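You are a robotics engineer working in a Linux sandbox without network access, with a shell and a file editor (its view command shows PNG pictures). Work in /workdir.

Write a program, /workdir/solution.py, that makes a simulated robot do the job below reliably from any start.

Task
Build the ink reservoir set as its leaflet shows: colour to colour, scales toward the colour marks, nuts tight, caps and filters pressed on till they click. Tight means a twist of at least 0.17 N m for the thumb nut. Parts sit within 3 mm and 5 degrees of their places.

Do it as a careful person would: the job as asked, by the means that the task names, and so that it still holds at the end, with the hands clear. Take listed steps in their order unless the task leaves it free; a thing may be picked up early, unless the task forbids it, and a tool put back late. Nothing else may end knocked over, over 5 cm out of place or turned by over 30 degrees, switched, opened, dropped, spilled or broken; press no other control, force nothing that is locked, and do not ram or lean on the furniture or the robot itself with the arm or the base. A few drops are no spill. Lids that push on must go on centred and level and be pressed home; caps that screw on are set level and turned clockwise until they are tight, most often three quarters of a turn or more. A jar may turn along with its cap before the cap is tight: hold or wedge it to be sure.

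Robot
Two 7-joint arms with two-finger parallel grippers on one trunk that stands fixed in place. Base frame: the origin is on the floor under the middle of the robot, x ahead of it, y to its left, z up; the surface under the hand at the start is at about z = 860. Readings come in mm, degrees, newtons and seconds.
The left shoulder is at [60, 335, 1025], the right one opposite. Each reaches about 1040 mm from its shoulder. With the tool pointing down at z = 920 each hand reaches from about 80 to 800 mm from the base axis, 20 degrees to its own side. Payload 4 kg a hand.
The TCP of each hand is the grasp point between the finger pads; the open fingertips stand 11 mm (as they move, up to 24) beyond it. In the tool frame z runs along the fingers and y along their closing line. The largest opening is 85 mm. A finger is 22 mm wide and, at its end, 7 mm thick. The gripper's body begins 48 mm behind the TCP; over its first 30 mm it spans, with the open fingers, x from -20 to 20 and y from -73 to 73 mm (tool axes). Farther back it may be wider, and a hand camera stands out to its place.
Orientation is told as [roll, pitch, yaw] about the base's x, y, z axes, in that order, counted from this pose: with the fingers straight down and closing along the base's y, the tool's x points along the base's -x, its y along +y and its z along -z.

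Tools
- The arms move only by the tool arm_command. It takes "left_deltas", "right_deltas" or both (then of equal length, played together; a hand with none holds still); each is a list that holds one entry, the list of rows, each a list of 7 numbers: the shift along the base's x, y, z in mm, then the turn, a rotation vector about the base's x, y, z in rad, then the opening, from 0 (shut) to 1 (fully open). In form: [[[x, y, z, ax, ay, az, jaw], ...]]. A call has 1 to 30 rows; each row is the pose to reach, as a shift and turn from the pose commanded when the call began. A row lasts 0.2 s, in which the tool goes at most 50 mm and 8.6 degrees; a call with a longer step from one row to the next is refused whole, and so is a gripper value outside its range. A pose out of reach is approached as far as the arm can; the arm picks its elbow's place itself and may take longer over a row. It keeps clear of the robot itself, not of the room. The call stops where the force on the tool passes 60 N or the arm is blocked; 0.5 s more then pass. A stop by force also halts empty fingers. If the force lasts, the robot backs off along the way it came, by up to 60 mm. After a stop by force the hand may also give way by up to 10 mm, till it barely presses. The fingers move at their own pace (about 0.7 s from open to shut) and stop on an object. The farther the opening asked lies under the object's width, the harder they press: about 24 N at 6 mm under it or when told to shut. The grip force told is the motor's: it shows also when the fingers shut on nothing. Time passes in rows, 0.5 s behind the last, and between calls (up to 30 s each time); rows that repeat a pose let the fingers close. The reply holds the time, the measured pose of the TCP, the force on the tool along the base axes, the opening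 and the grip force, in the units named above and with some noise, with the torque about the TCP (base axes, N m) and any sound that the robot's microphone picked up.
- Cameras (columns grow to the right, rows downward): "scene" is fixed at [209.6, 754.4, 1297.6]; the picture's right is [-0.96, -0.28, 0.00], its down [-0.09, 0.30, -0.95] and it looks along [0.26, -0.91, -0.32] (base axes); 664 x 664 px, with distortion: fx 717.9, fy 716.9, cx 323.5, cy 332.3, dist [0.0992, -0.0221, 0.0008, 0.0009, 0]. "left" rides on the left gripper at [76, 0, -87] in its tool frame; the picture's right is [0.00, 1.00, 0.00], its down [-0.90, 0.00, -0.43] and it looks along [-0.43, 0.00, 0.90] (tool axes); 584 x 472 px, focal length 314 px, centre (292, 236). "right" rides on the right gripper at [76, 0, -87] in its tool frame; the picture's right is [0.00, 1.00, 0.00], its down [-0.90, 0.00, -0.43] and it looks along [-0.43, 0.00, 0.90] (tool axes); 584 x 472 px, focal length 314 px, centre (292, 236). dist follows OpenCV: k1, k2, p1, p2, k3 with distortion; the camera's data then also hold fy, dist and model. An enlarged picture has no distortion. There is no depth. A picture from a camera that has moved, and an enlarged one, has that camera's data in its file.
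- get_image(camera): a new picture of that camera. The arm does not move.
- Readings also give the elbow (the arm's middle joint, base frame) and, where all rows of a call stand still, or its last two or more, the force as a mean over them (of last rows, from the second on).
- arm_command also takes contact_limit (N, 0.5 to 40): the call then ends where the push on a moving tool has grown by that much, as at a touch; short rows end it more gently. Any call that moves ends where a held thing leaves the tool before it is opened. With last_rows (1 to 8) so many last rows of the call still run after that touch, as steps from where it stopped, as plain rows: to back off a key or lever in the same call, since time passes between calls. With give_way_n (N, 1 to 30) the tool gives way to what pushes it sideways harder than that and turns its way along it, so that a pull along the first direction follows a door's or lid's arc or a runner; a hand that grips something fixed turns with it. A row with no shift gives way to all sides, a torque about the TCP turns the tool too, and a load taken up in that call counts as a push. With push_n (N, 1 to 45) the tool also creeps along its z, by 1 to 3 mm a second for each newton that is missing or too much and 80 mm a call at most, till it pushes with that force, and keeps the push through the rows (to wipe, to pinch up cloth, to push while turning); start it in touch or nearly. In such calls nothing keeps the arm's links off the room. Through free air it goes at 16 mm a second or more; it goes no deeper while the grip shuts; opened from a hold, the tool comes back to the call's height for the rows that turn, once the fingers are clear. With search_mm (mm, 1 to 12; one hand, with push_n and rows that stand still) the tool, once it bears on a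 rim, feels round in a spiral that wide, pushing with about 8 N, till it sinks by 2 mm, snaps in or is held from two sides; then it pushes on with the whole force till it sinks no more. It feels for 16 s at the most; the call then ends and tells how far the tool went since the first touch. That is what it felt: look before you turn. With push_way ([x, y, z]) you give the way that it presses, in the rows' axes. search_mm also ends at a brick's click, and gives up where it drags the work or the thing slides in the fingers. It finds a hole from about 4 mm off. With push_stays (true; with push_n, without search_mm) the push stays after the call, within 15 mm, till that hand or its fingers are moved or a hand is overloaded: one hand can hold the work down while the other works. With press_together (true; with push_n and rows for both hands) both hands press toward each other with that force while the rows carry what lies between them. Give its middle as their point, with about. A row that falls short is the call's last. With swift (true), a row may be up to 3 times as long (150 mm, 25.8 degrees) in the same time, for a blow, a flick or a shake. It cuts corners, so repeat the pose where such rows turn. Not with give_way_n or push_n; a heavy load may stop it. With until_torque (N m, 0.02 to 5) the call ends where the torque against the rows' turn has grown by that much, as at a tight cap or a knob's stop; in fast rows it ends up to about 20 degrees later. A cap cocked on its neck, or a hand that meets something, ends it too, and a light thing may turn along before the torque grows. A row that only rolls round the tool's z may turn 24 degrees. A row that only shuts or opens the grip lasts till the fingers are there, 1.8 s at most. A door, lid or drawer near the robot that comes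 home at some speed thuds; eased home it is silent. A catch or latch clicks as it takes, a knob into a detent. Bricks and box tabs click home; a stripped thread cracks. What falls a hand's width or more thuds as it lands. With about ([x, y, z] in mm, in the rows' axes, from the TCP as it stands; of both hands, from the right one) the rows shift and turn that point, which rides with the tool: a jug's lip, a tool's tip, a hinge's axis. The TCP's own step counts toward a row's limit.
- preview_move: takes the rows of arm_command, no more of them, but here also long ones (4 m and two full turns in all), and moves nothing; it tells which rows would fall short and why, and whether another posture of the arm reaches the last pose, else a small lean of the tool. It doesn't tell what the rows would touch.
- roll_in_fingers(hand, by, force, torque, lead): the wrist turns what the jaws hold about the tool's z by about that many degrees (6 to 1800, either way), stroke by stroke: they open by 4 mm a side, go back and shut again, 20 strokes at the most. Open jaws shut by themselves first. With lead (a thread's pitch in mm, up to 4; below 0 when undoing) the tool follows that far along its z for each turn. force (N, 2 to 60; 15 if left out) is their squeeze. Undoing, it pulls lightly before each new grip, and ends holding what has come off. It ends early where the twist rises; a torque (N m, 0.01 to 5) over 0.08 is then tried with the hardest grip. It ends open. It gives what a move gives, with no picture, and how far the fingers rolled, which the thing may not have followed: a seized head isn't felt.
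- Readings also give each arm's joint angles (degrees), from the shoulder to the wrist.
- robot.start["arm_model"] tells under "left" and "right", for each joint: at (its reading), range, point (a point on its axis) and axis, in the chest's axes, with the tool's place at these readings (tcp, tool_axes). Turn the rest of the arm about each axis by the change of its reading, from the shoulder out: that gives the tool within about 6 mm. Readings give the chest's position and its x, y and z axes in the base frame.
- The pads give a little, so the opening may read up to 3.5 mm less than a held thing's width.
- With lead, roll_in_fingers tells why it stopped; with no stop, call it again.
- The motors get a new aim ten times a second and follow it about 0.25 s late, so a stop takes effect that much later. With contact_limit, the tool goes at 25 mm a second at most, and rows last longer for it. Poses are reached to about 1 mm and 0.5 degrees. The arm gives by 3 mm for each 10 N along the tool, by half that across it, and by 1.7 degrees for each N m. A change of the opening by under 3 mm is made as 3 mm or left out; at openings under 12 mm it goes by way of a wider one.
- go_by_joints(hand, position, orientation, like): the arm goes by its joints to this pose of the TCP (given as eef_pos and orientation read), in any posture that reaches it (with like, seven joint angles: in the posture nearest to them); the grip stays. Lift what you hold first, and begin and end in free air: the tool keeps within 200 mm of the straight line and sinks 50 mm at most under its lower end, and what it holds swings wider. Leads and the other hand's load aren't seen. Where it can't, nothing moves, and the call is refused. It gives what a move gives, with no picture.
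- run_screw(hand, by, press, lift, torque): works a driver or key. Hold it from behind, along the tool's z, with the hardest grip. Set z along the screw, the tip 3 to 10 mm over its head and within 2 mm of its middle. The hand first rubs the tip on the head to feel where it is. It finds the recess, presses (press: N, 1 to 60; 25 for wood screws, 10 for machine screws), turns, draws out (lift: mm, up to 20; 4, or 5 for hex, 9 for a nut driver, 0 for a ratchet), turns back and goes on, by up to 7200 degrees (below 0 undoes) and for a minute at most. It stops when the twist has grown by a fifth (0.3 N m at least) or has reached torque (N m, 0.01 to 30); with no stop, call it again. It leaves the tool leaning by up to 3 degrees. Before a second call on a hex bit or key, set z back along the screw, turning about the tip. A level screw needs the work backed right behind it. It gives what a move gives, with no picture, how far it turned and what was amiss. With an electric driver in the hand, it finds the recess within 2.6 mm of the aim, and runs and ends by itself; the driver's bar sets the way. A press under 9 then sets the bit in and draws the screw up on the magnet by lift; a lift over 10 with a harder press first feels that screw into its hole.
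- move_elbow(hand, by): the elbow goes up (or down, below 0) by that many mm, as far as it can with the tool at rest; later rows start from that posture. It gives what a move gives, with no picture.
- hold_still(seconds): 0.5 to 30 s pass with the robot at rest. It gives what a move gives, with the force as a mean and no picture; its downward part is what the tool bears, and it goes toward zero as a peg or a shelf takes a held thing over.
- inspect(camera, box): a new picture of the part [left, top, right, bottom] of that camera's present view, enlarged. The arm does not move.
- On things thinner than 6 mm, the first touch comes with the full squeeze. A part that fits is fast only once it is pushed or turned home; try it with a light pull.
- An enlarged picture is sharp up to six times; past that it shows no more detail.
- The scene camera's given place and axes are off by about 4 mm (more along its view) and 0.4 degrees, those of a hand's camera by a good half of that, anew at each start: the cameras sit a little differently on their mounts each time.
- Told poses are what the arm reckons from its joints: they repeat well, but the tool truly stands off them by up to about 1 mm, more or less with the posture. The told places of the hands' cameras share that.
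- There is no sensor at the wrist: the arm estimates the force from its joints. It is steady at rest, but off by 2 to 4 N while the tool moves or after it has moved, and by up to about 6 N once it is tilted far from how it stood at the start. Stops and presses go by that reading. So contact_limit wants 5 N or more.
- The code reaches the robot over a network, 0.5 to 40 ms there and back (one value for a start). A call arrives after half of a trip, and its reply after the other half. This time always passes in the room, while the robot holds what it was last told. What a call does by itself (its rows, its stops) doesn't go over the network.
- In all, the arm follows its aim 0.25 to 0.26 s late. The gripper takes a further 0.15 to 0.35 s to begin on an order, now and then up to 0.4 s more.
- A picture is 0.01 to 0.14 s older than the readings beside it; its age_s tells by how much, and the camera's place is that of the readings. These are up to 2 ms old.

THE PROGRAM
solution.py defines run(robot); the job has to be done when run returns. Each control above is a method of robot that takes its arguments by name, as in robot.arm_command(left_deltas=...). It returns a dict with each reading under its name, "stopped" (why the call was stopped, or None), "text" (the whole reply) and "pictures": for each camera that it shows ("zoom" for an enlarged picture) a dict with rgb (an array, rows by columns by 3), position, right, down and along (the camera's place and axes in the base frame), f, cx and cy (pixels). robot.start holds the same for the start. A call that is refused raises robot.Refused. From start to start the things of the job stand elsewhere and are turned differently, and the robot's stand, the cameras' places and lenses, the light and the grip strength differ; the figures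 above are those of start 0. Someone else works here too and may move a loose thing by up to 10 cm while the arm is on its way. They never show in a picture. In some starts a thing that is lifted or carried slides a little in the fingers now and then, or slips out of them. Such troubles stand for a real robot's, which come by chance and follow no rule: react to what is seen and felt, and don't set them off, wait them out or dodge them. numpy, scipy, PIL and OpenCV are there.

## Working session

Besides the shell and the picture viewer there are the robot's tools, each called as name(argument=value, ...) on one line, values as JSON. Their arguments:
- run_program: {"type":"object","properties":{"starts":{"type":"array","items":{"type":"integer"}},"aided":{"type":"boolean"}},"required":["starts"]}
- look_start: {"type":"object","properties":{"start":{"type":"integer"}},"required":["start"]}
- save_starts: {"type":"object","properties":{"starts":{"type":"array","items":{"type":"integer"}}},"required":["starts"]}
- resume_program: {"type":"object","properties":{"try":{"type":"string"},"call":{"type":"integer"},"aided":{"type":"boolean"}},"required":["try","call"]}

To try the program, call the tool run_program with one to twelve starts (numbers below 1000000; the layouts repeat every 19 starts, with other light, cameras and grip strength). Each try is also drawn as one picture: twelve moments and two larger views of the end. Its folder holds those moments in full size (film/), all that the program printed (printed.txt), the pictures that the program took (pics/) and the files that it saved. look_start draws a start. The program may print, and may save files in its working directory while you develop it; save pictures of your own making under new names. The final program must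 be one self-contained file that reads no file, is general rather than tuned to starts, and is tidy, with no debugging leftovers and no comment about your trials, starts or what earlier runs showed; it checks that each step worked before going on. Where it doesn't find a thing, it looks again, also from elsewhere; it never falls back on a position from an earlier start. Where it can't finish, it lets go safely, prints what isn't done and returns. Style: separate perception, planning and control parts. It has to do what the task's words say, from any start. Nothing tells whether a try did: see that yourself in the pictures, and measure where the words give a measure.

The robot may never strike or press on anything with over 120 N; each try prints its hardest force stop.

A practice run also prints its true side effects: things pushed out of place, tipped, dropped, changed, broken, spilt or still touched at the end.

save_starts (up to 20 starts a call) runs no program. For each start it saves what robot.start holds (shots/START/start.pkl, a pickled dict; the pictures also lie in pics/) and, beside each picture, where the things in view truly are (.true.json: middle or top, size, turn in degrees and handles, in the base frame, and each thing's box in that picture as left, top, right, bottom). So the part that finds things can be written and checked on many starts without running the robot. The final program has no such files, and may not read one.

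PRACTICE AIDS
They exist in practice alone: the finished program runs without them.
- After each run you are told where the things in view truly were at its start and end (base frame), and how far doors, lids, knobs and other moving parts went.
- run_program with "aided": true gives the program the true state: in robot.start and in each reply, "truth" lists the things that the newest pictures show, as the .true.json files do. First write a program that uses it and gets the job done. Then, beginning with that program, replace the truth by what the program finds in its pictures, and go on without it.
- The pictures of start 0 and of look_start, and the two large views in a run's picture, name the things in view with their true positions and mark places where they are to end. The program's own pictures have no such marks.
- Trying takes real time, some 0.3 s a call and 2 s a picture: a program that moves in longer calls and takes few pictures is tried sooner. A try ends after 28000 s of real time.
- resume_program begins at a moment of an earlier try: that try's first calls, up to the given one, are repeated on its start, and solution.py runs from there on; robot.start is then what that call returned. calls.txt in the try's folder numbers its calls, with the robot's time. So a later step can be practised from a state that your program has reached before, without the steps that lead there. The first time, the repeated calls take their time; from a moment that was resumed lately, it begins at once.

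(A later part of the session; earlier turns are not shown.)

```bash
cd /workdir; cat src/00_head.py src/10_geometry.py src/20_kit.py src/25_world.py
```

```text
"""Builds the ink reservoir set: seals, reservoirs, strap bar, nuts, caps, filters."""

from collections import Counter, namedtuple
from dataclasses import dataclass
from functools import lru_cache
from itertools import chain, islice, product

import cv2
import numpy as np
from numpy.lib.stride_tricks import sliding_window_view
from scipy.ndimage import binary_fill_holes
from scipy.optimize import least_squares, linear_sum_assignment
from scipy.sparse.csgraph import dijkstra
from scipy.spatial.transform import Rotation

# ======================================================================================
# Geometry (millimetres and degrees; a pose is a 4 x 4 matrix)
# ======================================================================================

UP = np.array([0.0, 0.0, 1.0])


def frame(place=(0, 0, 0), yaw=0.0, roll=0.0, pitch=0.0):
    pose = np.eye(4)
    if yaw or roll or pitch:
        pose[:3, :3] = Rotation.from_euler("ZXY", [yaw, roll, pitch], degrees=True).as_matrix()
    pose[:3, 3] = place
    return pose


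def nudge(step):
    """The pose of a shift (first three numbers) and a rotation vector in degrees."""
    pose = np.eye(4)
    pose[:3, :3] = Rotation.from_rotvec(step[3:], degrees=True).as_matrix()
    pose[:3, 3] = step[:3]
    return pose


def inverse(pose):
    return np.linalg.inv(pose)


def moved(pose, points):
    return np.asarray(points, float) @ pose[:3, :3].T + pose[:3, 3]


def shifted(pose, shift):
    return frame(shift) @ pose


def unit(vectors):
    return vectors / np.maximum(np.linalg.norm(vectors, axis=-1, keepdims=True), 1e-9)


def angle_between(a, b):
    return np.degrees(np.arccos(np.clip(np.dot(unit(a), unit(b)), -1, 1)))


def wrapped(degrees):
    return (degrees + 180) % 360 - 180


def heading(vector):
    return np.degrees(np.arctan2(vector[1], vector[0]))


def lean(pose):
    return angle_between(pose[:3, 2], UP)


def steps(length, spacing, ends=False):
    """Evenly spread values between -1 and 1, about `spacing` apart on a line of that length."""
    count = max(int(round(length / spacing)), 1)
    return np.linspace(-1, 1, count + 1) if ends else (np.arange(count) + 0.5) * 2 / count - 1


def ramp(value, low, high):
    return np.clip((value - low) / (high - low), 0, 1)


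Solid = namedtuple("Solid", "pose half round paint")


def box(x, y, z, paint=None):
    span = np.array([x, y, z], float)
    return Solid(frame(span.mean(1)), np.ptp(span, axis=1) / 2, False, paint)


def cylinder(diameter, z, paint=None, at=(0, 0)):
    half = np.array([diameter / 2, diameter / 2, (z[1] - z[0]) / 2])
    return Solid(frame([*at, (z[0] + z[1]) / 2]), half, True, paint)


def disc(diameter, z, paint=None, at=(0, 0)):
    """A hole or a patch on a face."""
    return cylinder(diameter, (z - 0.05, z + 0.05), paint, at)


class Shape:
    """A union of boxes and cylinders."""

    def __init__(self, poses, half, is_round, paints):
        self.poses, self.half, self.round, self.paints = poses, half, is_round, paints

    @classmethod
    def of(cls, solids):
        return cls(np.array([s.pose for s in solids]).reshape(-1, 4, 4),
                   np.array([s.half for s in solids]).reshape(-1, 3),
                   np.array([s.round for s in solids], bool), np.array([s.paint for s in solids], object))

    def __iter__(self):
        return map(Solid, self.poses, self.half, self.round, self.paints)

    def __add__(self, other):
        return Shape(np.concatenate([self.poses, other.poses]), np.concatenate([self.half, other.half]),
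                     np.concatenate([self.round, other.round]), np.concatenate([self.paints, other.paints]))

    def __getitem__(self, keep):
        return Shape(self.poses[keep], self.half[keep], self.round[keep], self.paints[keep])

    def at(self, pose):
        return Shape(pose @ self.poses, self.half, self.round, self.paints)

    def near(self, points, reach):
        """The solids that come within `reach` of any of the points."""
        return self[self._distances(np.reshape(points, (-1, 3))).min(1) < reach]

    def _local(self, points):
        return (points[None] - self.poses[:, None, :3, 3]) @ self.poses[:, :3, :3]

    def _distances(self, points):
        local = self._local(points)
        x, y, z = np.moveaxis(np.abs(local) - self.half[:, None], -1, 0)
        is_round = self.round[:, None]
        radial = np.hypot(local[..., 0], local[..., 1]) - self.half[:, :1]
        x, y = np.where(is_round, radial, x), np.where(is_round, -1e3, y)
        outside = np.sqrt(np.maximum(x, 0) ** 2 + np.maximum(y, 0) ** 2 + np.maximum(z, 0) ** 2)
        return outside + np.minimum(np.maximum(np.maximum(x, y), z), 0)

    def distance(self, points):
        """Signed distance of each point from the shape."""
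        return self._distances(points).min(0, initial=1e3)

    def hides(self, points, eye, grow=0.0):
        """For each point, whether the shape stands between it and the eye."""
        half = np.maximum(self.half + grow, 0.01)[:, None]
        start = self._local(points) / half
        way = self._local(eye[None]) / half - start
        way = np.where(np.abs(way) < 1e-9, 1e-9, way)
        enter = (-np.sign(way) - start) / way
        leave = (np.sign(way) - start) / way
        a = way[..., 0] ** 2 + way[..., 1] ** 2
        b = (start[..., 0] * way[..., 0] + start[..., 1] * way[..., 1]) / a
        square = b ** 2 - (start[..., 0] ** 2 + start[..., 1] ** 2 - 1) / a
        root = np.sign(square) * np.sqrt(np.abs(square))
        is_round = self.round[:, None]
        first = np.where(is_round, -b - root, np.maximum(enter[..., 0], enter[..., 1]))
        last = np.where(is_round, -b + root, np.minimum(leave[..., 0], leave[..., 1]))
        first, last = np.maximum(first, enter[..., 2]), np.minimum(last, leave[..., 2])
        return ((first < last) & (last > 0) & (first < 1)).any(0)

    def outline(self, eye, spacing):
        """Points on the edges and silhouettes that face the eye, and their directions."""
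        points, tangents = [], []
        for solid, seen_from in zip(self, self._local(eye[None])[:, 0]):
            edges = _cylinder_edges if solid.round else _box_edges
            for where, way in edges(solid.half, seen_from / solid.half, spacing):
                points.append(moved(solid.pose, where * solid.half))
                tangents.append((np.broadcast_to(way, where.shape) * solid.half) @ solid.pose[:3, :3].T)
        return np.concatenate(points), unit(np.concatenate(tangents))

    def skin(self, spacing, ends=False):
        """Points all over the faces, their outward normals and their paints."""
        points, normals, paints = [], [], []
        for solid in self:
            for where, out in (_cylinder_faces if solid.round else _box_faces)(solid.half, spacing, ends):
                points.append(moved(solid.pose, where * solid.half))
                normals.append(np.broadcast_to(out, where.shape) @ solid.pose[:3, :3].T)
                paints += [solid.paint] * len(where)
        return np.concatenate(points), np.concatenate(normals), np.array(paints, object)

    def corners(self):
        """For each solid, points whose hull is the solid."""
        cube = np.array(list(product((-1, 1), repeat=3)))
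        drum = np.concatenate([_circle(16, -1), _circle(16, 1)])
        return [moved(s.pose, (drum if s.round else cube) * s.half) for s in self]


NOTHING = Shape.of([])


def _circle(count, z):
    angles = np.arange(count) * 2 * np.pi / count
    return np.stack([np.cos(angles), np.sin(angles), np.full(count, float(z))], 1)


def _box_edges(half, eye, spacing):
    for along in range(3):
        a, b = (along + 1) % 3, (along + 2) % 3
        for side_a, side_b in product((-1, 1), repeat=2):
            if side_a * eye[a] > 1 or side_b * eye[b] > 1:
                run = steps(2 * half[along], spacing)
                where = np.empty((len(run), 3))
                where[:, along], where[:, a], where[:, b] = run, side_a, side_b
                yield where, np.eye(3)[along]


def _cylinder_edges(half, eye, spacing):
    thin = half[2] < 0.1
    for end in (np.sign(eye[2]),) if thin else (-1, 1):
        rim = _circle(max(int(2 * np.pi * half[0] / spacing), 12), end)
        rim = rim[(end * eye[2] > 1) | (rim[:, :2] @ eye[:2] > 1)]
        yield rim, np.cross(UP, rim)
    if not thin and np.hypot(*eye[:2]) > 1:
        for side in (-1, 1):
            angle = np.arctan2(eye[1], eye[0]) + side * np.arccos(1 / np.hypot(*eye[:2]))
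            run = steps(2 * half[2], spacing / max(np.hypot(*unit(eye * half)[:2]), 0.05))
            yield np.outer(run, UP) + [np.cos(angle), np.sin(angle), 0], UP


def _box_faces(half, spacing, ends):
    for axis, side in product(range(3), (-1, 1)):
        runs = [[side] if i == axis else steps(2 * half[i], spacing, ends) for i in range(3)]
        yield np.stack(np.meshgrid(*runs), -1).reshape(-1, 3), side * np.eye(3)[axis]


def _cylinder_faces(half, spacing, ends):
    for end in (-1, 1):
        for radius in (steps(half[0], spacing) + 1) / 2:
            count = max(int(2 * np.pi * radius * half[0] / spacing), 3)
            yield _circle(count, end) * [radius, radius, 1], end * UP
    if half[2] > 0.1:
        for z in steps(2 * half[2], spacing, ends):
            ring = _circle(max(int(2 * np.pi * half[0] / spacing), 6), z)
            yield ring, ring * [1, 1, 0]
# ======================================================================================
# The set's parts and the robot's hand
# ======================================================================================

INKS = ("black", "blue", "pink", "yellow")

# The carrier's frame lies on the floor of its bays, in their middle, with the colour marks
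# toward -x. A part's frame lies in the middle of its foot, with z up.
BAYS = (75.0, 25.0, -25.0, -75.0)
POSTS = ((4.0, 116.0), (4.0, -116.0))
SHOULDER, BAR_TOP, STUD_TIP = 72.0, 80.0, 92.0
THREAD, PITCH = 6.0, 1.0
NECK, VENT = (-16.5, 0.0), (20.0, 0.0)
CAP_SEAT, FILTER_SEAT = 72.0, 81.0
TRAY_FLOOR, TABLE_TOP = -5.0, -11.0
TRAY_X, TRAY_Y = (-183.0, 67.0), (-310.0, 310.0)
BAR_RESTS_X, BAR_RESTS_TOP = -143.0, 3.0
TABLE_HEIGHT = 860.0


@lru_cache(None)
def carrier_shape():
    solids = [box((-40, 40), (-129.6, 129.6), (TRAY_FLOOR, 0), "black")]
    for y in BAYS:
        solids.append(cylinder(8, (0, 8), None, (0, y)))
        for side in (-1, 1):
            solids.append(box(side * np.array([29.1, 31.3]), (y - 23.3, y + 23.3), (0, 15.7), "black"))
            solids.append(box((-29.1, 29.1), y + side * np.array([21.1, 23.3]), (0, 15.7), "black"))
    for post in POSTS:
        solids += [cylinder(13.8, (0, SHOULDER), None, post), cylinder(6, (SHOULDER, STUD_TIP - 0.6), None, post)]
    return Shape.of(solids)


@lru_cache(None)
def marks_shape():
    return Shape.of([box((-32.5, -31), (y - 20, y + 20), (0, 15.7)) for y in BAYS])


@lru_cache(None)
def fixture_shape():
    """The tray's rim, the bar's rests and the carrier's stops, in the carrier's frame."""
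    rim = (TABLE_TOP, TABLE_TOP + 10)
    solids = []
    for side, x, y in zip((-1, 1), TRAY_X, TRAY_Y):
        solids += [box((x, x - 4 * side), TRAY_Y, rim), box(TRAY_X, (y, y - 4 * side), rim),
                   box(BAR_RESTS_X + np.array([-15, 15]), side * np.array([66, 74]), (TRAY_FLOOR, BAR_RESTS_TOP)),
                   box((-45, 45), side * np.array([130.5, 135]), (TRAY_FLOOR, 2))]
        solids += [box((x, x * 1.11), side * np.array([116, 131]), (TRAY_FLOOR, 2)) for x in (-40.5, 40.5)]
    return Shape.of(solids)


@lru_cache(None)
def ground_shape():
    return Shape.of([box((-400, 400), (-900, 900), (TABLE_TOP - 100, TABLE_TOP)),
                     box(TRAY_X, TRAY_Y, (TABLE_TOP - 50, TRAY_FLOOR))])


@lru_cache(None)
def keep_out_shape():
    """Room left to the shelf behind the tray, to the leaflets that lean on it and to whatever lies beside the tray."""
    beside = [box((-260, 200), side * np.array([350, 700]), (TABLE_TOP, TABLE_TOP + 50)) for side in (-1, 1)]
    leaflets = Shape.of([box((0, 100), (-900, 900), (0, 300))]).at(frame((168, 0, 88), pitch=22))
    return Shape.of(beside + [box((158, 400), (-900, 900), (62, 94))]) + leaflets


def build_seal(paint):
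    return [cylinder(18, (0, 9.9), paint), disc(8.9, 9.9), disc(8.9, 0)]


def build_reservoir(paint):
    return [box((-27.6, 27.6), (-19.6, 19.6), (0.4, 71.4), paint), box((-27.9, -27.6), (-15.7, 15.7), (19.5, 68)),
            cylinder(16.3, (71.4, 79.6), paint, NECK), disc(13.2, 79.6, "black", NECK),
            cylinder(10, (71.4, 81), paint, VENT), cylinder(6.2, (81, 87.5), "pale", VENT)]


def build_bar(paint):
    holes = [disc(7.8, z, None, (0, y)) for _, y in POSTS for z in (0, 8)]
    return [box((-7.9, 7.9), (-125.5, 125.5), (0, 8), paint)] + holes


def build_nut(paint):
    return [cylinder(24.6, (0, 13.9), paint), disc(6.4, 13.9), disc(6.4, 0)]


def build_cap(paint):
    return [cylinder(20.9, (0, 13.8), paint), disc(16.5, 0)]


def build_filter(paint):
    return [cylinder(17.8, (11.2, 19.3), paint), cylinder(12.4, (0, 11.2), paint),
            disc(13.2, 19.9, "pale"), disc(6, 0)]


@dataclass(frozen=True)
class Kind:
    """A kind of part: its build, how the fingers take it and how it goes home."""
    name: str
    build: object
    size: tuple
    band: tuple             # the stretch of its axis that the pads may hold
    covers: tuple           # how much of that stretch they may cover, best first
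    entry: float            # how far above its seat it first meets its counterpart
    push: float             # newtons that take it home
    round: bool = True
    reversible: bool = False
    clicks: bool = False
    squeeze: float = 0.0    # the opening asked of the fingers that hold it
    crisp: float = 1.0      # the share of its edges that show well


SEAL = Kind("port seal", build_seal, (18, 18, 10), (0, 10), (7.8, 6.8, 5.8, 4.8), 16, 12, reversible=True, squeeze=13.0)
RESERVOIR = Kind("reservoir", build_reservoir, (56, 40, 72), (0, 72), (36, 28, 20), 16, 10, False, crisp=0.78)
BAR = Kind("strap bar", build_bar, (16, 252, 8), (0, 8), (6.5, 5.5, 4.5, 3.5), 20, 10, False, reversible=True)
NUT = Kind("thumb nut", build_nut, (24, 24, 14), (0, 14), (11, 9, 7.5, 6), 6, 6, reversible=True, crisp=0.85)
CAP = Kind("filler cap", build_cap, (21, 21, 14), (0, 14), (10.5, 9, 7.5, 6), 8, 17, clicks=True)
FILTER = Kind("vent filter", build_filter, (18, 18, 20), (11, 20), (12, 9, 7, 5.5), 7, 17, clicks=True)

STAGES = ((SEAL, INKS), (RESERVOIR, INKS), (BAR, (0,)), (NUT, (0, 1)), (CAP, INKS), (FILTER, INKS))


@lru_cache(None)
def part_shape(kind, paint):
    return Shape.of(kind.build(paint))


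@dataclass(eq=False)
class Part:
    kind: Kind
    paint: str
    pose: object = None     # None while it is held or not found
    grip: object = None     # how it is held
    slot: object = None     # where it has been fitted
    fast: bool = False      # pressed or screwed home
    views: tuple = ()       # the latest pictures of it where it lies now

    @property
    def shape(self):
        return part_shape(self.kind, self.paint)

    @property
    def middle(self):
        return moved(self.pose, UP * self.kind.size[2] / 2)

    @property
    def fitted(self):
        return self.slot is not None

    def forget(self):
        self.pose, self.grip, self.slot, self.fast, self.views = None, None, None, False, ()

    def __str__(self):
        return f"{self.paint} {self.kind.name}" if self.paint in INKS else self.kind.name


FIRM_PUSH = 30.0
TIGHT_TWIST = 0.22
STROKE_OPENING = 38
FULL_OPENING = 85.0
CAMERA_MOUNT = np.array([[0, -0.9026, -0.4305, 76], [1, 0, 0, 0], [0, -0.4305, 0.9026, -87], [0, 0, 0, 1]])
CAMERA_FOCAL, CAMERA_SIZE = 314.0, np.array([584, 472])


def fingertip(opening):
    """How far the fingertips stand beyond the tool's centre point."""
    return float(np.interp(opening, [21, 30, 42, 56, 70, 85], [24.3, 23.7, 22.3, 20.2, 16.4, 11]))


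@lru_cache(None)
def finger_shape(opening):
    """The fingers in the tool's frame, for a whole number of millimetres of opening."""
    tip, solids = fingertip(opening), []
    for side in (-1, 1):
        for half_width, outward, z in ((11, (0, 7), (tip - 38, tip)), (7.5, (7, 13.5), (tip - 38, tip - 5)),
                                       (14, (3, 22), (tip - 50, tip - 34)), (20, (0, 33), (-64, tip - 44))):
            solids.append(box((-half_width, half_width), side * (opening / 2 + np.array(outward)), z))
    return Shape.of(solids)


@lru_cache(None)
def wrist_shape():
    return Shape.of([box((-20, 20), (-73, 73), (-100, -52)), cylinder(78, (-150, -84)), cylinder(94, (-360, -140)),
                     box((66, 102), (-14, 14), (-118, -82)), box((30, 80), (-8, 8), (-135, -100)),
                     box((-54, -30), (-20, 20), (-123, -82)), box((30, 84), (-48, 48), (-172, -133))])

# ======================================================================================
# What is known of the bench
# ======================================================================================

Scenery = namedtuple("Scenery", "things ground blanket low_blanket")


class World:
    def __init__(self, carrier):
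        self.tray = self.carrier = carrier
        self.bays = {}
        self.parts = ([Part(SEAL, "orange") for _ in BAYS] + [Part(BAR, "pale")] + [Part(NUT, "brass") for _ in POSTS]
                      + [Part(kind, ink) for kind in (RESERVOIR, CAP, FILTER) for ink in INKS])

    def of_kind(self, kind):
        return [part for part in self.parts if part.kind is kind]

    def reservoir(self, ink):
        return next(part for part in self.of_kind(RESERVOIR) if part.paint == ink)

    def missing(self):
        return [part for part in self.parts if part.pose is None and not part.grip]

    def loose(self):
        return [part for part in self.parts if part.pose is not None and not part.fitted]

    def move_carrier(self, pose):
        for part in self.parts:
            if part.fitted:
                part.pose = pose @ inverse(self.carrier) @ part.pose
        self.carrier = pose

    def things(self, without=()):
        shapes = [part.shape.at(part.pose) for part in self.parts if part.pose is not None and part not in without]
        shape = sum(shapes, fixture_shape().at(self.tray) + (NOTHING if "carrier" in without else
                                                             carrier_shape().at(self.carrier)))
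        return shape[shape.half[:, 2] > 0.1]

    def scenery(self, without=()):
        """What the hands must keep clear of; the blankets cover things that may stand unseen."""
        high, low = (Shape.of([box((-300, 200), (-420, 420), (TABLE_TOP, top))]).at(self.tray) for top in (95, 6))
        return Scenery(self.things(without) + keep_out_shape().at(self.tray), ground_shape().at(self.tray), high, low)

    def finished(self):
        """The bench as it will be when the set is built."""
        world = World(self.carrier)
        world.tray, world.bays = self.tray, self.bays
        for kind, slots in STAGES:
            for part, slot in zip(world.of_kind(kind), slots):
                part.pose = world.seat(kind, slot)
        return world

    def solids(self, without=()):
        return self.things(without) + ground_shape().at(self.tray)

    def has_surface(self, point, without=()):
        """Whether there is something to lie on close to this point, at its height."""
        solids, spots = self.solids(without), point + _circle(6, 0) * 8
        return ((solids.distance(spots - 1.5 * UP) < 0) & (solids.distance(spots + 3 * UP) > 0)).any()

    def levels(self):
        """The heights at which a loose part can lie."""
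        tops = [TRAY_FLOOR, TABLE_TOP, 0.0, BAR_RESTS_TOP]
        if any(part.fitted for part in self.of_kind(RESERVOIR)):
            tops += [SHOULDER, BAR_TOP]
        return self.carrier[2, 3] + np.array(tops)

    def bears(self, part, pose):
        """Whether the part could rest so: borne all round its middle, and not sunk in anything."""
        shape = part.shape.at(pose)
        points, normals, _ = shape[shape.half[:, 2] > 0.1].skin(4)
        gaps = self.solids(without=[part]).distance(points - 2 * normals) - 2
        borne = points[(normals[:, 2] < -0.5) & (gaps < 2)] - shape.poses[0, :3, 3]
        return gaps.min() > -2.5 and len(borne) > 0 and (borne @ _circle(8, 0).T).max(0).min() > -1

    def has_twin(self, part, pose):
        """Whether another part of this kind is known to lie just there."""
        middle = moved(pose, UP * part.kind.size[2] / 2)
        return any(other is not part and other.pose is not None and np.linalg.norm(other.middle - middle) < 9
                   for other in self.of_kind(part.kind))

    def lies_on_set(self, part):
        return (np.abs(moved(inverse(self.carrier), part.middle)[:2]) < (40, 130)).all()

    def patches(self):
        """Free points all over the tray and the table around it, at the height of a small part."""
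        points = moved(self.tray, list(product(range(-290, 151, 20), range(-400, 401, 20), (0,))))
        return points[self.things().distance(points + 6 * UP) > 6]

    def seat(self, kind, slot):
        """Where such a part belongs: in the bay, on the post or on the reservoir that `slot` names."""
        if kind in (CAP, FILTER):
            place = (*NECK, CAP_SEAT) if kind is CAP else (*VENT, FILTER_SEAT)
            return self.reservoir(slot).pose @ frame(place)
        if kind is BAR:
            return self.carrier @ frame((POSTS[0][0], 0, SHOULDER))
        if kind is NUT:
            return self.carrier @ frame((*POSTS[slot], BAR_TOP + THREAD))
        return self.carrier @ frame((0, self.bays[slot], 0))

    def spare_spots(self):
        """Places on the table in front of the tray where a part can be put down, roomiest first."""
        spots = [self.tray @ frame((x, y, TABLE_TOP)) for x in (-250, -300) for y in (0, 90, -90, 180, -180)]
        room = self.things().distance(np.array([spot[:3, 3] for spot in spots]))
        order = np.argsort([-min(r, 65) + abs(spot[1, 3]) / 40 for r, spot in zip(room, spots)])
        return [spots[i] for i in order[:2]]
```

```bash
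cd /workdir; cat src/40_planning.py
```

```text
# ======================================================================================
# Planning: reach, clearance, routes and grips
# ======================================================================================

SIDES = {"left": 1, "right": -1}
DOWN = np.diag([-1.0, 1, -1, 1])
UPPER_ARM, FOREARM, WRIST_TO_TOOL = 421.0, 314.0, 310.0
FAR = 60.0


def tool_pose(place, yaw, tilt=0.0, roll=0.0):
    """Fingers down, turned by `yaw`; a positive tilt leans them toward the camera's side."""
    return frame(place, yaw, roll, tilt) @ DOWN


Posture = namedtuple("Posture", "spare yaw")


def posture(side, pose):
    """How much reach the arm has to spare at this pose, and the tool's yaw as the wrist winds it."""
    sign, along = SIDES[side], pose[:3, 2]
    wrist = pose[:3, 3] - WRIST_TO_TOOL * along
    stretch = wrist - [60, 335 * sign, 1025]
    length = np.linalg.norm(stretch)
    way = stretch / length
    ahead = min((length ** 2 + UPPER_ARM ** 2 - FOREARM ** 2) / (2 * length), UPPER_ARM)
    elbow = ahead * way + np.sqrt(UPPER_ARM ** 2 - ahead ** 2) * unit(UP - way * way[2])
    forearm = stretch - elbow
    bend = angle_between(forearm, along)
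    hinge = np.cross(forearm, along)
    wound = np.degrees(np.arctan2(-hinge @ pose[:3, 0], hinge @ pose[:3, 1])) % 360
    spare = min(727 - length, length - 280, wrist[0] - 200, elbow[:2] @ unit(stretch[:2]) - 25,
                2 * min(bend - 14, 112 - bend, wound - 12, 348 - wound))
    expected = heading(stretch) + wound - (0 if sign > 0 else 360)
    return Posture(spare, expected + wrapped(heading(pose[:3, 1]) - 90 - expected))


def coordinates(side, pose):
    """A pose as place, yaw, tilt and roll, in which straight lines are routes that the wrist can follow."""
    _, roll, tilt = Rotation.from_matrix((pose @ DOWN)[:3, :3]).as_euler("ZXY", degrees=True)
    return np.array([*pose[:3, 3], posture(side, pose).yaw, tilt, roll])


def pose_at(point):
    return tool_pose(point[:3], *point[3:])


Cloud = namedtuple("Cloud", "points centre radius padding")


def cloud(shape, spacing, padding=0.0):
    points = np.unique(shape.skin(spacing, ends=True)[0].round(2), axis=0)
    centre = (points.min(0) + points.max(0)) / 2
    return Cloud(points, centre, np.linalg.norm(points - centre, axis=1).max(), padding)


@lru_cache(None)
def hand_clouds(opening):
    fingers = finger_shape(opening)
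    return (cloud(fingers[[0, 1]], 3.5), cloud(fingers[[4, 5]], 3.5), cloud(fingers[[2, 3, 6, 7]], 8, 2),
            cloud(wrist_shape()[[0, 1, 3, 4, 5, 6]], 12, 5), cloud(wrist_shape()[[2]], 25, 12))


def clearance(clouds, pose, obstacles, enough=FAR):
    least = enough
    for points, centre, radius, padding in clouds:
        close = obstacles.near(moved(pose, centre), radius + padding + least)
        if len(close.half):
            least = min(least, close.distance(moved(pose, points)).min() - padding)
    return least


class Router:
    """Finds ways for one hand, with what it holds, from a start. Both ends are left and reached vertically."""

    def __init__(self, side, start, clouds, scenery):
        self.side, self.clouds, self.scenery = side, clouds, scenery
        self.start = coordinates(side, start)
        self.least_spare = min(posture(side, start).spare, 0) - 4

    def _free(self, start, end, obstacles, margin):
        way = end - start
        turn = np.abs(way[3:]).sum()
        for share in np.linspace(0.05, 1, int(np.linalg.norm(way[:3]) / 40 + turn / 10) + 2):
            if posture(self.side, pose_at(start + way * share)).spare < self.least_spare:
                return False
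        sweep = np.linalg.norm(way[:3]) + 130 * np.radians(turn) + 1e-6
        share = 0.0
        while True:
            room = clearance(self.clouds, pose_at(start + way * min(share, 1)), obstacles)
            if room < margin or share >= 1:
                return room >= margin
            share += max(room - margin, 4) / sweep

    def _exits(self, point, obstacles, margin):
        """Points straight above this one from which the hand may travel."""
        found = []
        for lift in range(0, 200, 8):
            above = point + np.r_[0, 0, lift, 0, 0, 0]
            pose = pose_at(above)
            if lift and posture(self.side, pose).spare < self.least_spare:
                break
            if clearance(self.clouds, pose, obstacles) >= margin + 1 and (not found or above[2] - found[-1][2] > 30):
                found.append(above)
        return found[:4]

    def _byways(self, first, last, obstacles, margin):
        """Free points scattered about the straight way between these two."""
        random = np.random.default_rng(0)
        for share in random.choice([0, 0, 0.3, 0.5, 0.7, 1, 1], 200):
            offset = random.normal(0, (120, 120, 70, 0, 12, 0)) * random.uniform(0.2, 1)
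            point = first + (last - first) * share + np.r_[offset[:2], abs(offset[2]), offset[3:]]
            pose = pose_at(point)
            if posture(self.side, pose).spare > 2 and clearance(self.clouds, pose, obstacles, margin + 4) > margin + 3:
                yield point

    def _chain(self, goal, firsts, lasts, byways, obstacles, margin):
        """The shortest free chain of points to the goal, or None. Its links are tested only as they are needed."""
        points = np.array([self.start, goal, *firsts, *lasts, *byways])
        lengths = 30 + np.linalg.norm((points[:, None] - points) * [1, 1, 1, 0.3, 2, 2], axis=-1)
        tested = np.zeros(lengths.shape, bool)
        tested[0, 2:][:len(firsts)] = tested[2 + len(firsts):, 1][:len(lasts)] = True
        lengths[:2][~tested[:2]] = lengths[:, :2][~tested[:, :2]] = np.inf
        for _ in range(150):
            before, path = dijkstra(lengths, indices=0, return_predecessors=True)[1], [1]
            while path[0] > 0:
                path.insert(0, before[path[0]])
            if path[0] < 0:
                break
            for a, b in zip(path, path[1:]):
                if not (tested[a, b] or self._free(points[a], points[b], obstacles, margin)):
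                    lengths[a, b] = np.inf
                    break
                tested[a, b] = True
            else:
                return points[path]
        return None

    def route(self, goal, stay_high=False):
        """The waypoints to the goal, or None."""
        goal = coordinates(self.side, goal)
        levels = [(self.scenery.blanket, 12)] if stay_high else []
        for blanket, margin in levels + [(self.scenery.low_blanket, 14), (self.scenery.low_blanket, 5)]:
            obstacles = self.scenery.things + self.scenery.ground + blanket
            firsts, lasts = self._exits(self.start, obstacles, margin), self._exits(goal, obstacles, margin)
            for count in (0, 50) if firsts and lasts else ():
                byways = islice(self._byways(firsts[0], lasts[0], obstacles, margin), count)
                path = self._chain(goal, firsts, lasts, byways, obstacles, margin)
                if path is not None:
                    return [end for begin, end in zip(path, path[1:]) if np.abs(end - begin).max() > 0.5] or [goal]
        return None


def viewpoints(side, point, scenery, yaws=None, distance=260.0, avoid=()):
    """Tool poses from which the hand's camera sees the point, best first; `avoid` lists eyes used before."""
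    obstacles = scenery.things + scenery.blanket
    yaws = SIDES[side] * np.arange(-15, 300, 30) if yaws is None else yaws
    options = []
    for yaw, tilt, (right, down), farther in product(
            yaws, (-20, -10, 0, 12, 25, 38), ((0, -0.25), (-0.4, -0.25), (0.4, -0.25), (0, -0.5), (0, 0.05)), (0, 50)):
        pose = tool_pose((0, 0, 0), yaw, tilt)
        camera = pose @ CAMERA_MOUNT
        ray = camera[:3, :3] @ unit(np.array([right, down, 1]))
        eye = point - ray * (distance + farther)
        pose = shifted(pose, eye - camera[:3, 3])
        if posture(side, pose).spare > 15:
            repeated = sum(max(45 - angle_between(eye - point, used - point), 0) for used in avoid)
            cost = abs(angle_between(-ray, UP) - 20) + 25 * np.hypot(right, down + 0.25) + farther / 6 + repeated
            options.append((cost + 0.1 * abs(tilt), pose, eye))
    for _, pose, eye in sorted(options, key=lambda option: option[0]):
        if (clearance(hand_clouds(85), pose, obstacles, 15) >= 14
                and not scenery.things.hides((point + 22 * unit(eye - point))[None], eye)[0]):
            yield pose


class Grip(namedtuple("Grip", "side held width slack", defaults=(0.0,))):
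    """A hold on a part: its pose in the tool's frame, its width, and how much of the usual margins is given up."""

    @property
    def coming(self):
        """The opening with which the fingers come to the part."""
        return int(self.width + (11 if self.width > 30 else 9) - 2 * self.slack)

    @property
    def leaving(self):
        return int(self.width + 8 - 1.6 * self.slack)


Transfer = namedtuple("Transfer", "cost grip pick place")


def hover_height(kind):
    return kind.entry + 9


def stance_cost(side, pose, widths, rise, scenery, slack=0.0):
    """What it costs to stand at this pose with these openings and to rise from it; None if it can't be."""
    spare = min(posture(side, shifted(pose, UP * lift)).spare for lift in (0, rise))
    if spare < 3 - 3 * slack:
        return None
    narrow, wide = hand_clouds(int(min(widths))), hand_clouds(int(max(widths)))
    if clearance(narrow, pose, scenery.ground, 3) < 1.7 - slack:
        return None
    room = 7.0
    for clouds, lift in [(wide, 0), (narrow, 0)] + [(wide, lift) for lift in np.arange(8, rise + 8, 8)]:
        room = clearance(clouds, shifted(pose, UP * lift), scenery.things, room)
        if room < 1.2 - slack:
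            return None
    return 12 * max(1 / (room + slack) - 1 / 7, 0) + 0.08 * max(25 - spare, 0)


def view_cost(pose, target, things):
    """A charge on poses from which the camera sees little of the surroundings of `target`."""
    eye = moved(pose, CAMERA_MOUNT[:3, 3])
    points = target + _circle(8, 0) * 8
    return 3 * things.hides(points + 3 * unit(eye - points), eye).mean()


def grip_styles(part):
    """The ways to take the part as (cost, tilt against its axis, shift along the pad, cover), best first."""
    kind, leaning = part.kind, lean(part.pose)
    if leaning < 40:
        tilts = {0: 0.2, 10: 0, 18: 1, -10: 1.2, 26: 2.5, -18: 2.8, 35: 5}
    else:
        costs = {135: 0, 125: 1, 145: 1, 180: 6} if leaning > 135 else {45: 0, 35: 1, 55: 1, 90: 6}
        tilts = {sign * tilt: cost for tilt, cost in costs.items() for sign in (-1, 1)}
    shifts = (0,) if kind is RESERVOIR else (0, -3, 3, -6, 6)
    return sorted((cost + 0.1 * shift ** 2 + 12 * (1 - cover / kind.covers[0]) ** 1.5, tilt, shift, cover)
                  for (tilt, cost), shift, cover in product(tilts.items(), shifts, kind.covers))


def grip_spins(part):
    """The turns about the part's axis at which the fingers may close on it, with its width there."""
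    kind = part.kind
    if not kind.round:
        return [(spin, width) for spin, width in zip((0, 90, 180, 270), kind.size[1::-1] * 2) if width < 70]
    if 40 <= lean(part.pose) <= 135:
        level = heading(part.pose[2, :3])
        return [(level, kind.size[0]), (level + 180, kind.size[0])]
    return [(spin - heading(part.pose[:3, 0]), kind.size[0]) for spin in range(0, 360, 15)]


def grip_frame(kind, spin, tilt, shift, cover, width):
    """The tool's pose in the part's frame."""
    crossing = kind.band[1] - cover if abs(tilt) < 90 else kind.band[0] + cover
    beyond = 0.28 * min(kind.size[:2]) if abs(tilt) == 90 else 0
    return tool_pose(UP * crossing, spin, tilt) @ frame((-shift, 0, beyond - fingertip(width)))


def best_place(part, grip, places, scenery, slack=0.0):
    """The cheapest (cost, tool pose) among the places for a part held so, or None."""
    rise, options = hover_height(part.kind), []
    for extra, pose in places(grip):
        cost = stance_cost(grip.side, pose, (grip.width, grip.leaving), rise, scenery, grip.slack + slack)
        if cost is not None:
            target = moved(pose @ grip.held, UP * part.kind.entry)
            options.append((cost + extra + view_cost(shifted(pose, UP * rise), target, scenery.things), pose))
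    return min(options, key=lambda option: option[0], default=None)


def pick_rise(part, pick, width):
    """How far above its grip the hand stands when the fingertips are well over the part."""
    lowest = min(moved(pick, [x, 0, fingertip(width)])[2] for x in (-11, 11))
    top = np.concatenate(part.shape.at(part.pose).corners())[:, 2].max()
    return top + 10 - lowest


def pick_cost(part, grip, pick, scenery, slack=0.0):
    if angle_between(pick[:3, 2], -UP) > 60 or abs(pick[2, 1]) > 0.4:
        return None
    rise = pick_rise(part, pick, grip.width)
    cost = stance_cost(grip.side, pick, (grip.width, grip.coming), rise, scenery, grip.slack + slack)
    if cost is None:
        return None
    top = moved(part.pose, UP * part.kind.size[2])
    return cost + view_cost(shifted(pick, UP * rise), top, scenery.things)


def picks(part, side, style, scenery, slack=0.0):
    """The ways for this hand to take the part in this style, as (cost, grip, tool pose)."""
    for spin, width in grip_spins(part):
        taken = grip_frame(part.kind, spin, *style, width)
        grip = Grip(side, inverse(frame(yaw=-spin * part.kind.round) @ taken), width, slack)
        cost = pick_cost(part, grip, part.pose @ taken, scenery)
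        if cost is not None:
            yield cost, grip, part.pose @ taken


def is_handy(part, scenery):
    """Whether there is an easy grip on the part."""
    return any(style_cost + cost < 9 for style_cost, *style in grip_styles(part) if style_cost < 5
               for side in SIDES for cost, _, _ in picks(part, side, style, scenery))


def transfers(part, places, scenery, preferred_side, slack):
    """Ways to take the part and set it at one of the places, cheapest first.

    `places(grip)` gives (extra cost, tool pose) for a part held so.
    """
    waiting = []
    for style_cost, *style in grip_styles(part):
        waiting.sort(key=lambda transfer: transfer.cost)
        while waiting and waiting[0].cost <= style_cost + 1.5:
            yield waiting.pop(0)
        for side in SIDES:
            found, place = [], None
            for cost, grip, pick in picks(part, side, style, scenery, slack):
                if place is None or not part.kind.round:
                    place = best_place(part, grip, places, scenery)
                if place:
                    winding = abs(posture(side, pick).yaw - posture(side, place[1]).yaw)
                    cost += style_cost + place[0] + winding / 300 + 0.5 * (side != preferred_side)
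                    found.append(Transfer(cost, grip, pick, place[1]))
                elif part.kind.round:
                    break
            waiting += sorted(found, key=lambda transfer: transfer.cost)[:3]
    yield from sorted(waiting, key=lambda transfer: transfer.cost)


def displacement(kind, before, after):
    """The motion from one pose of a part to another, leaving out any turn of it that makes no difference."""
    if kind.round or kind.reversible:
        turns = np.arange(0, 360, 1 if kind.round else 180)
        local = before[:3, :3].T @ after[:3, :3]
        best = -np.degrees(np.arctan2(local[1, 0] - local[0, 1], local[0, 0] + local[1, 1]))
        after = after @ frame(yaw=turns[np.argmin(np.abs(wrapped(turns - best)))])
    return after @ inverse(before)


def difference(kind, before, after):
    """How far any point of a part lies from where it lay."""
    corners = moved(before, np.array(list(product((-0.5, 0.5), (-0.5, 0.5), (0, 1)))) * kind.size)
    return np.linalg.norm(moved(displacement(kind, before, after), corners) - corners, axis=1).max()


def seat_places(kind, seat):
    """The tool poses that put a held part on its seat."""
    spins = range(0, 360, 15) if kind.round else (0, 180) if kind.reversible else (0,)
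    return lambda grip: [(0.0, seat @ frame(yaw=spin) @ inverse(grip.held)) for spin in spins]


def can_be_righted(pose):
    """Whether some arm could take a part that lies so at the slant needed to turn it up."""
    way = heading(pose[:3, 2]) if lean(pose) < 135 else 90
    grips = [tool_pose(pose[:3, 3] + 40 * UP, way + back, tilt) for back, tilt in ((0, -45), (180, 45))]
    return any(posture(side, grip).spare > 15 for side in SIDES for grip in grips)


def resting_places(part, spots, scenery):
    """The tool poses that set a held part down at one of the spots, as near to upright as the grip allows."""
    def places(grip):
        closing = grip.held[1, :3]
        for quarters in (0, 1, -1, 2):
            turned = nudge(np.r_[0, 0, 0, 90 * quarters * np.round(closing)])
            if angle_between((turned @ inverse(grip.held))[:3, 2], -UP) < 62:
                break
        corners = np.concatenate(part.shape.at(turned).corners())
        foot = np.r_[corners[:, :2].mean(0), corners[:, 2].min()]
        for (rank, spot), spin in product(enumerate(spots), range(0, 360, 30)):
            resting = spot @ frame(yaw=spin) @ frame(-foot) @ turned
            pose = resting @ inverse(grip.held)
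            gap = max(1.8 - clearance(hand_clouds(int(grip.width)), pose, scenery.ground, 2), 0)
            roomy = scenery.things.distance(moved(resting, part.shape.skin(10, ends=True)[0])).min() > 12
            if gap < 12 and roomy and (not quarters or can_be_righted(resting)):
                unturned = abs(wrapped(spin)) / 45 if part.kind is BAR else 0
                yield 0.5 * rank + gap + unturned, shifted(pose, UP * gap)
    return places


def pressing_grips(kind):
    """Grips of no width, which put the shut fingertips on the middle of a part's top."""
    for side, tilt in product(SIDES, (0, 10, -10, 20, -20)):
        on_top = tool_pose(UP * kind.size[2], 0, tilt) @ frame((-11 * np.sign(tilt), 0, -fingertip(0)))
        yield abs(tilt) / 3, Grip(side, inverse(on_top), 0)


class Stroke(namedtuple("Stroke", "side held spin arc")):
    """A way to turn a nut: the grip, the turn that it starts at and the arc that it covers."""

    def start(self, nut):
        return frame(nut.pose[:3, 3], self.spin) @ inverse(self.held)


def screw_strokes(home, scenery, preferred_side):
    """The strokes for a nut that ends at this pose, best first."""
    width, options = NUT.size[0], []
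    for side, (tilt, cost) in product(SIDES, {0: 0, 10: 2, -10: 2.5, 18: 4, -18: 4.5, 25: 7}.items()):
        held = inverse(grip_frame(NUT, 0, tilt, 0, 11 - 11 * np.tan(np.radians(abs(tilt))), width))
        run = []
        for spin in range(-345, 360, 15):
            pose = frame(home[:3, 3], spin) @ inverse(held)
            arm = posture(side, pose)
            fits = (abs(arm.yaw - spin) < 90 and arm.spare > 10
                    and stance_cost(side, pose, (width, STROKE_OPENING), THREAD + 16, scenery) is not None)
            run = (run + [(spin, arm.spare)])[-12:] if fits else []
            if len(run) > 3:
                arc = run[-1][0] - run[0][0]
                cramped = 0.05 * max(40 - min(spare for _, spare in run), 0)
                options.append((cost + 300 / arc + cramped + 0.3 * (side != preferred_side), Stroke(side, held, spin, arc)))
    return [stroke for _, stroke in sorted(options, key=lambda option: option[0])]
```

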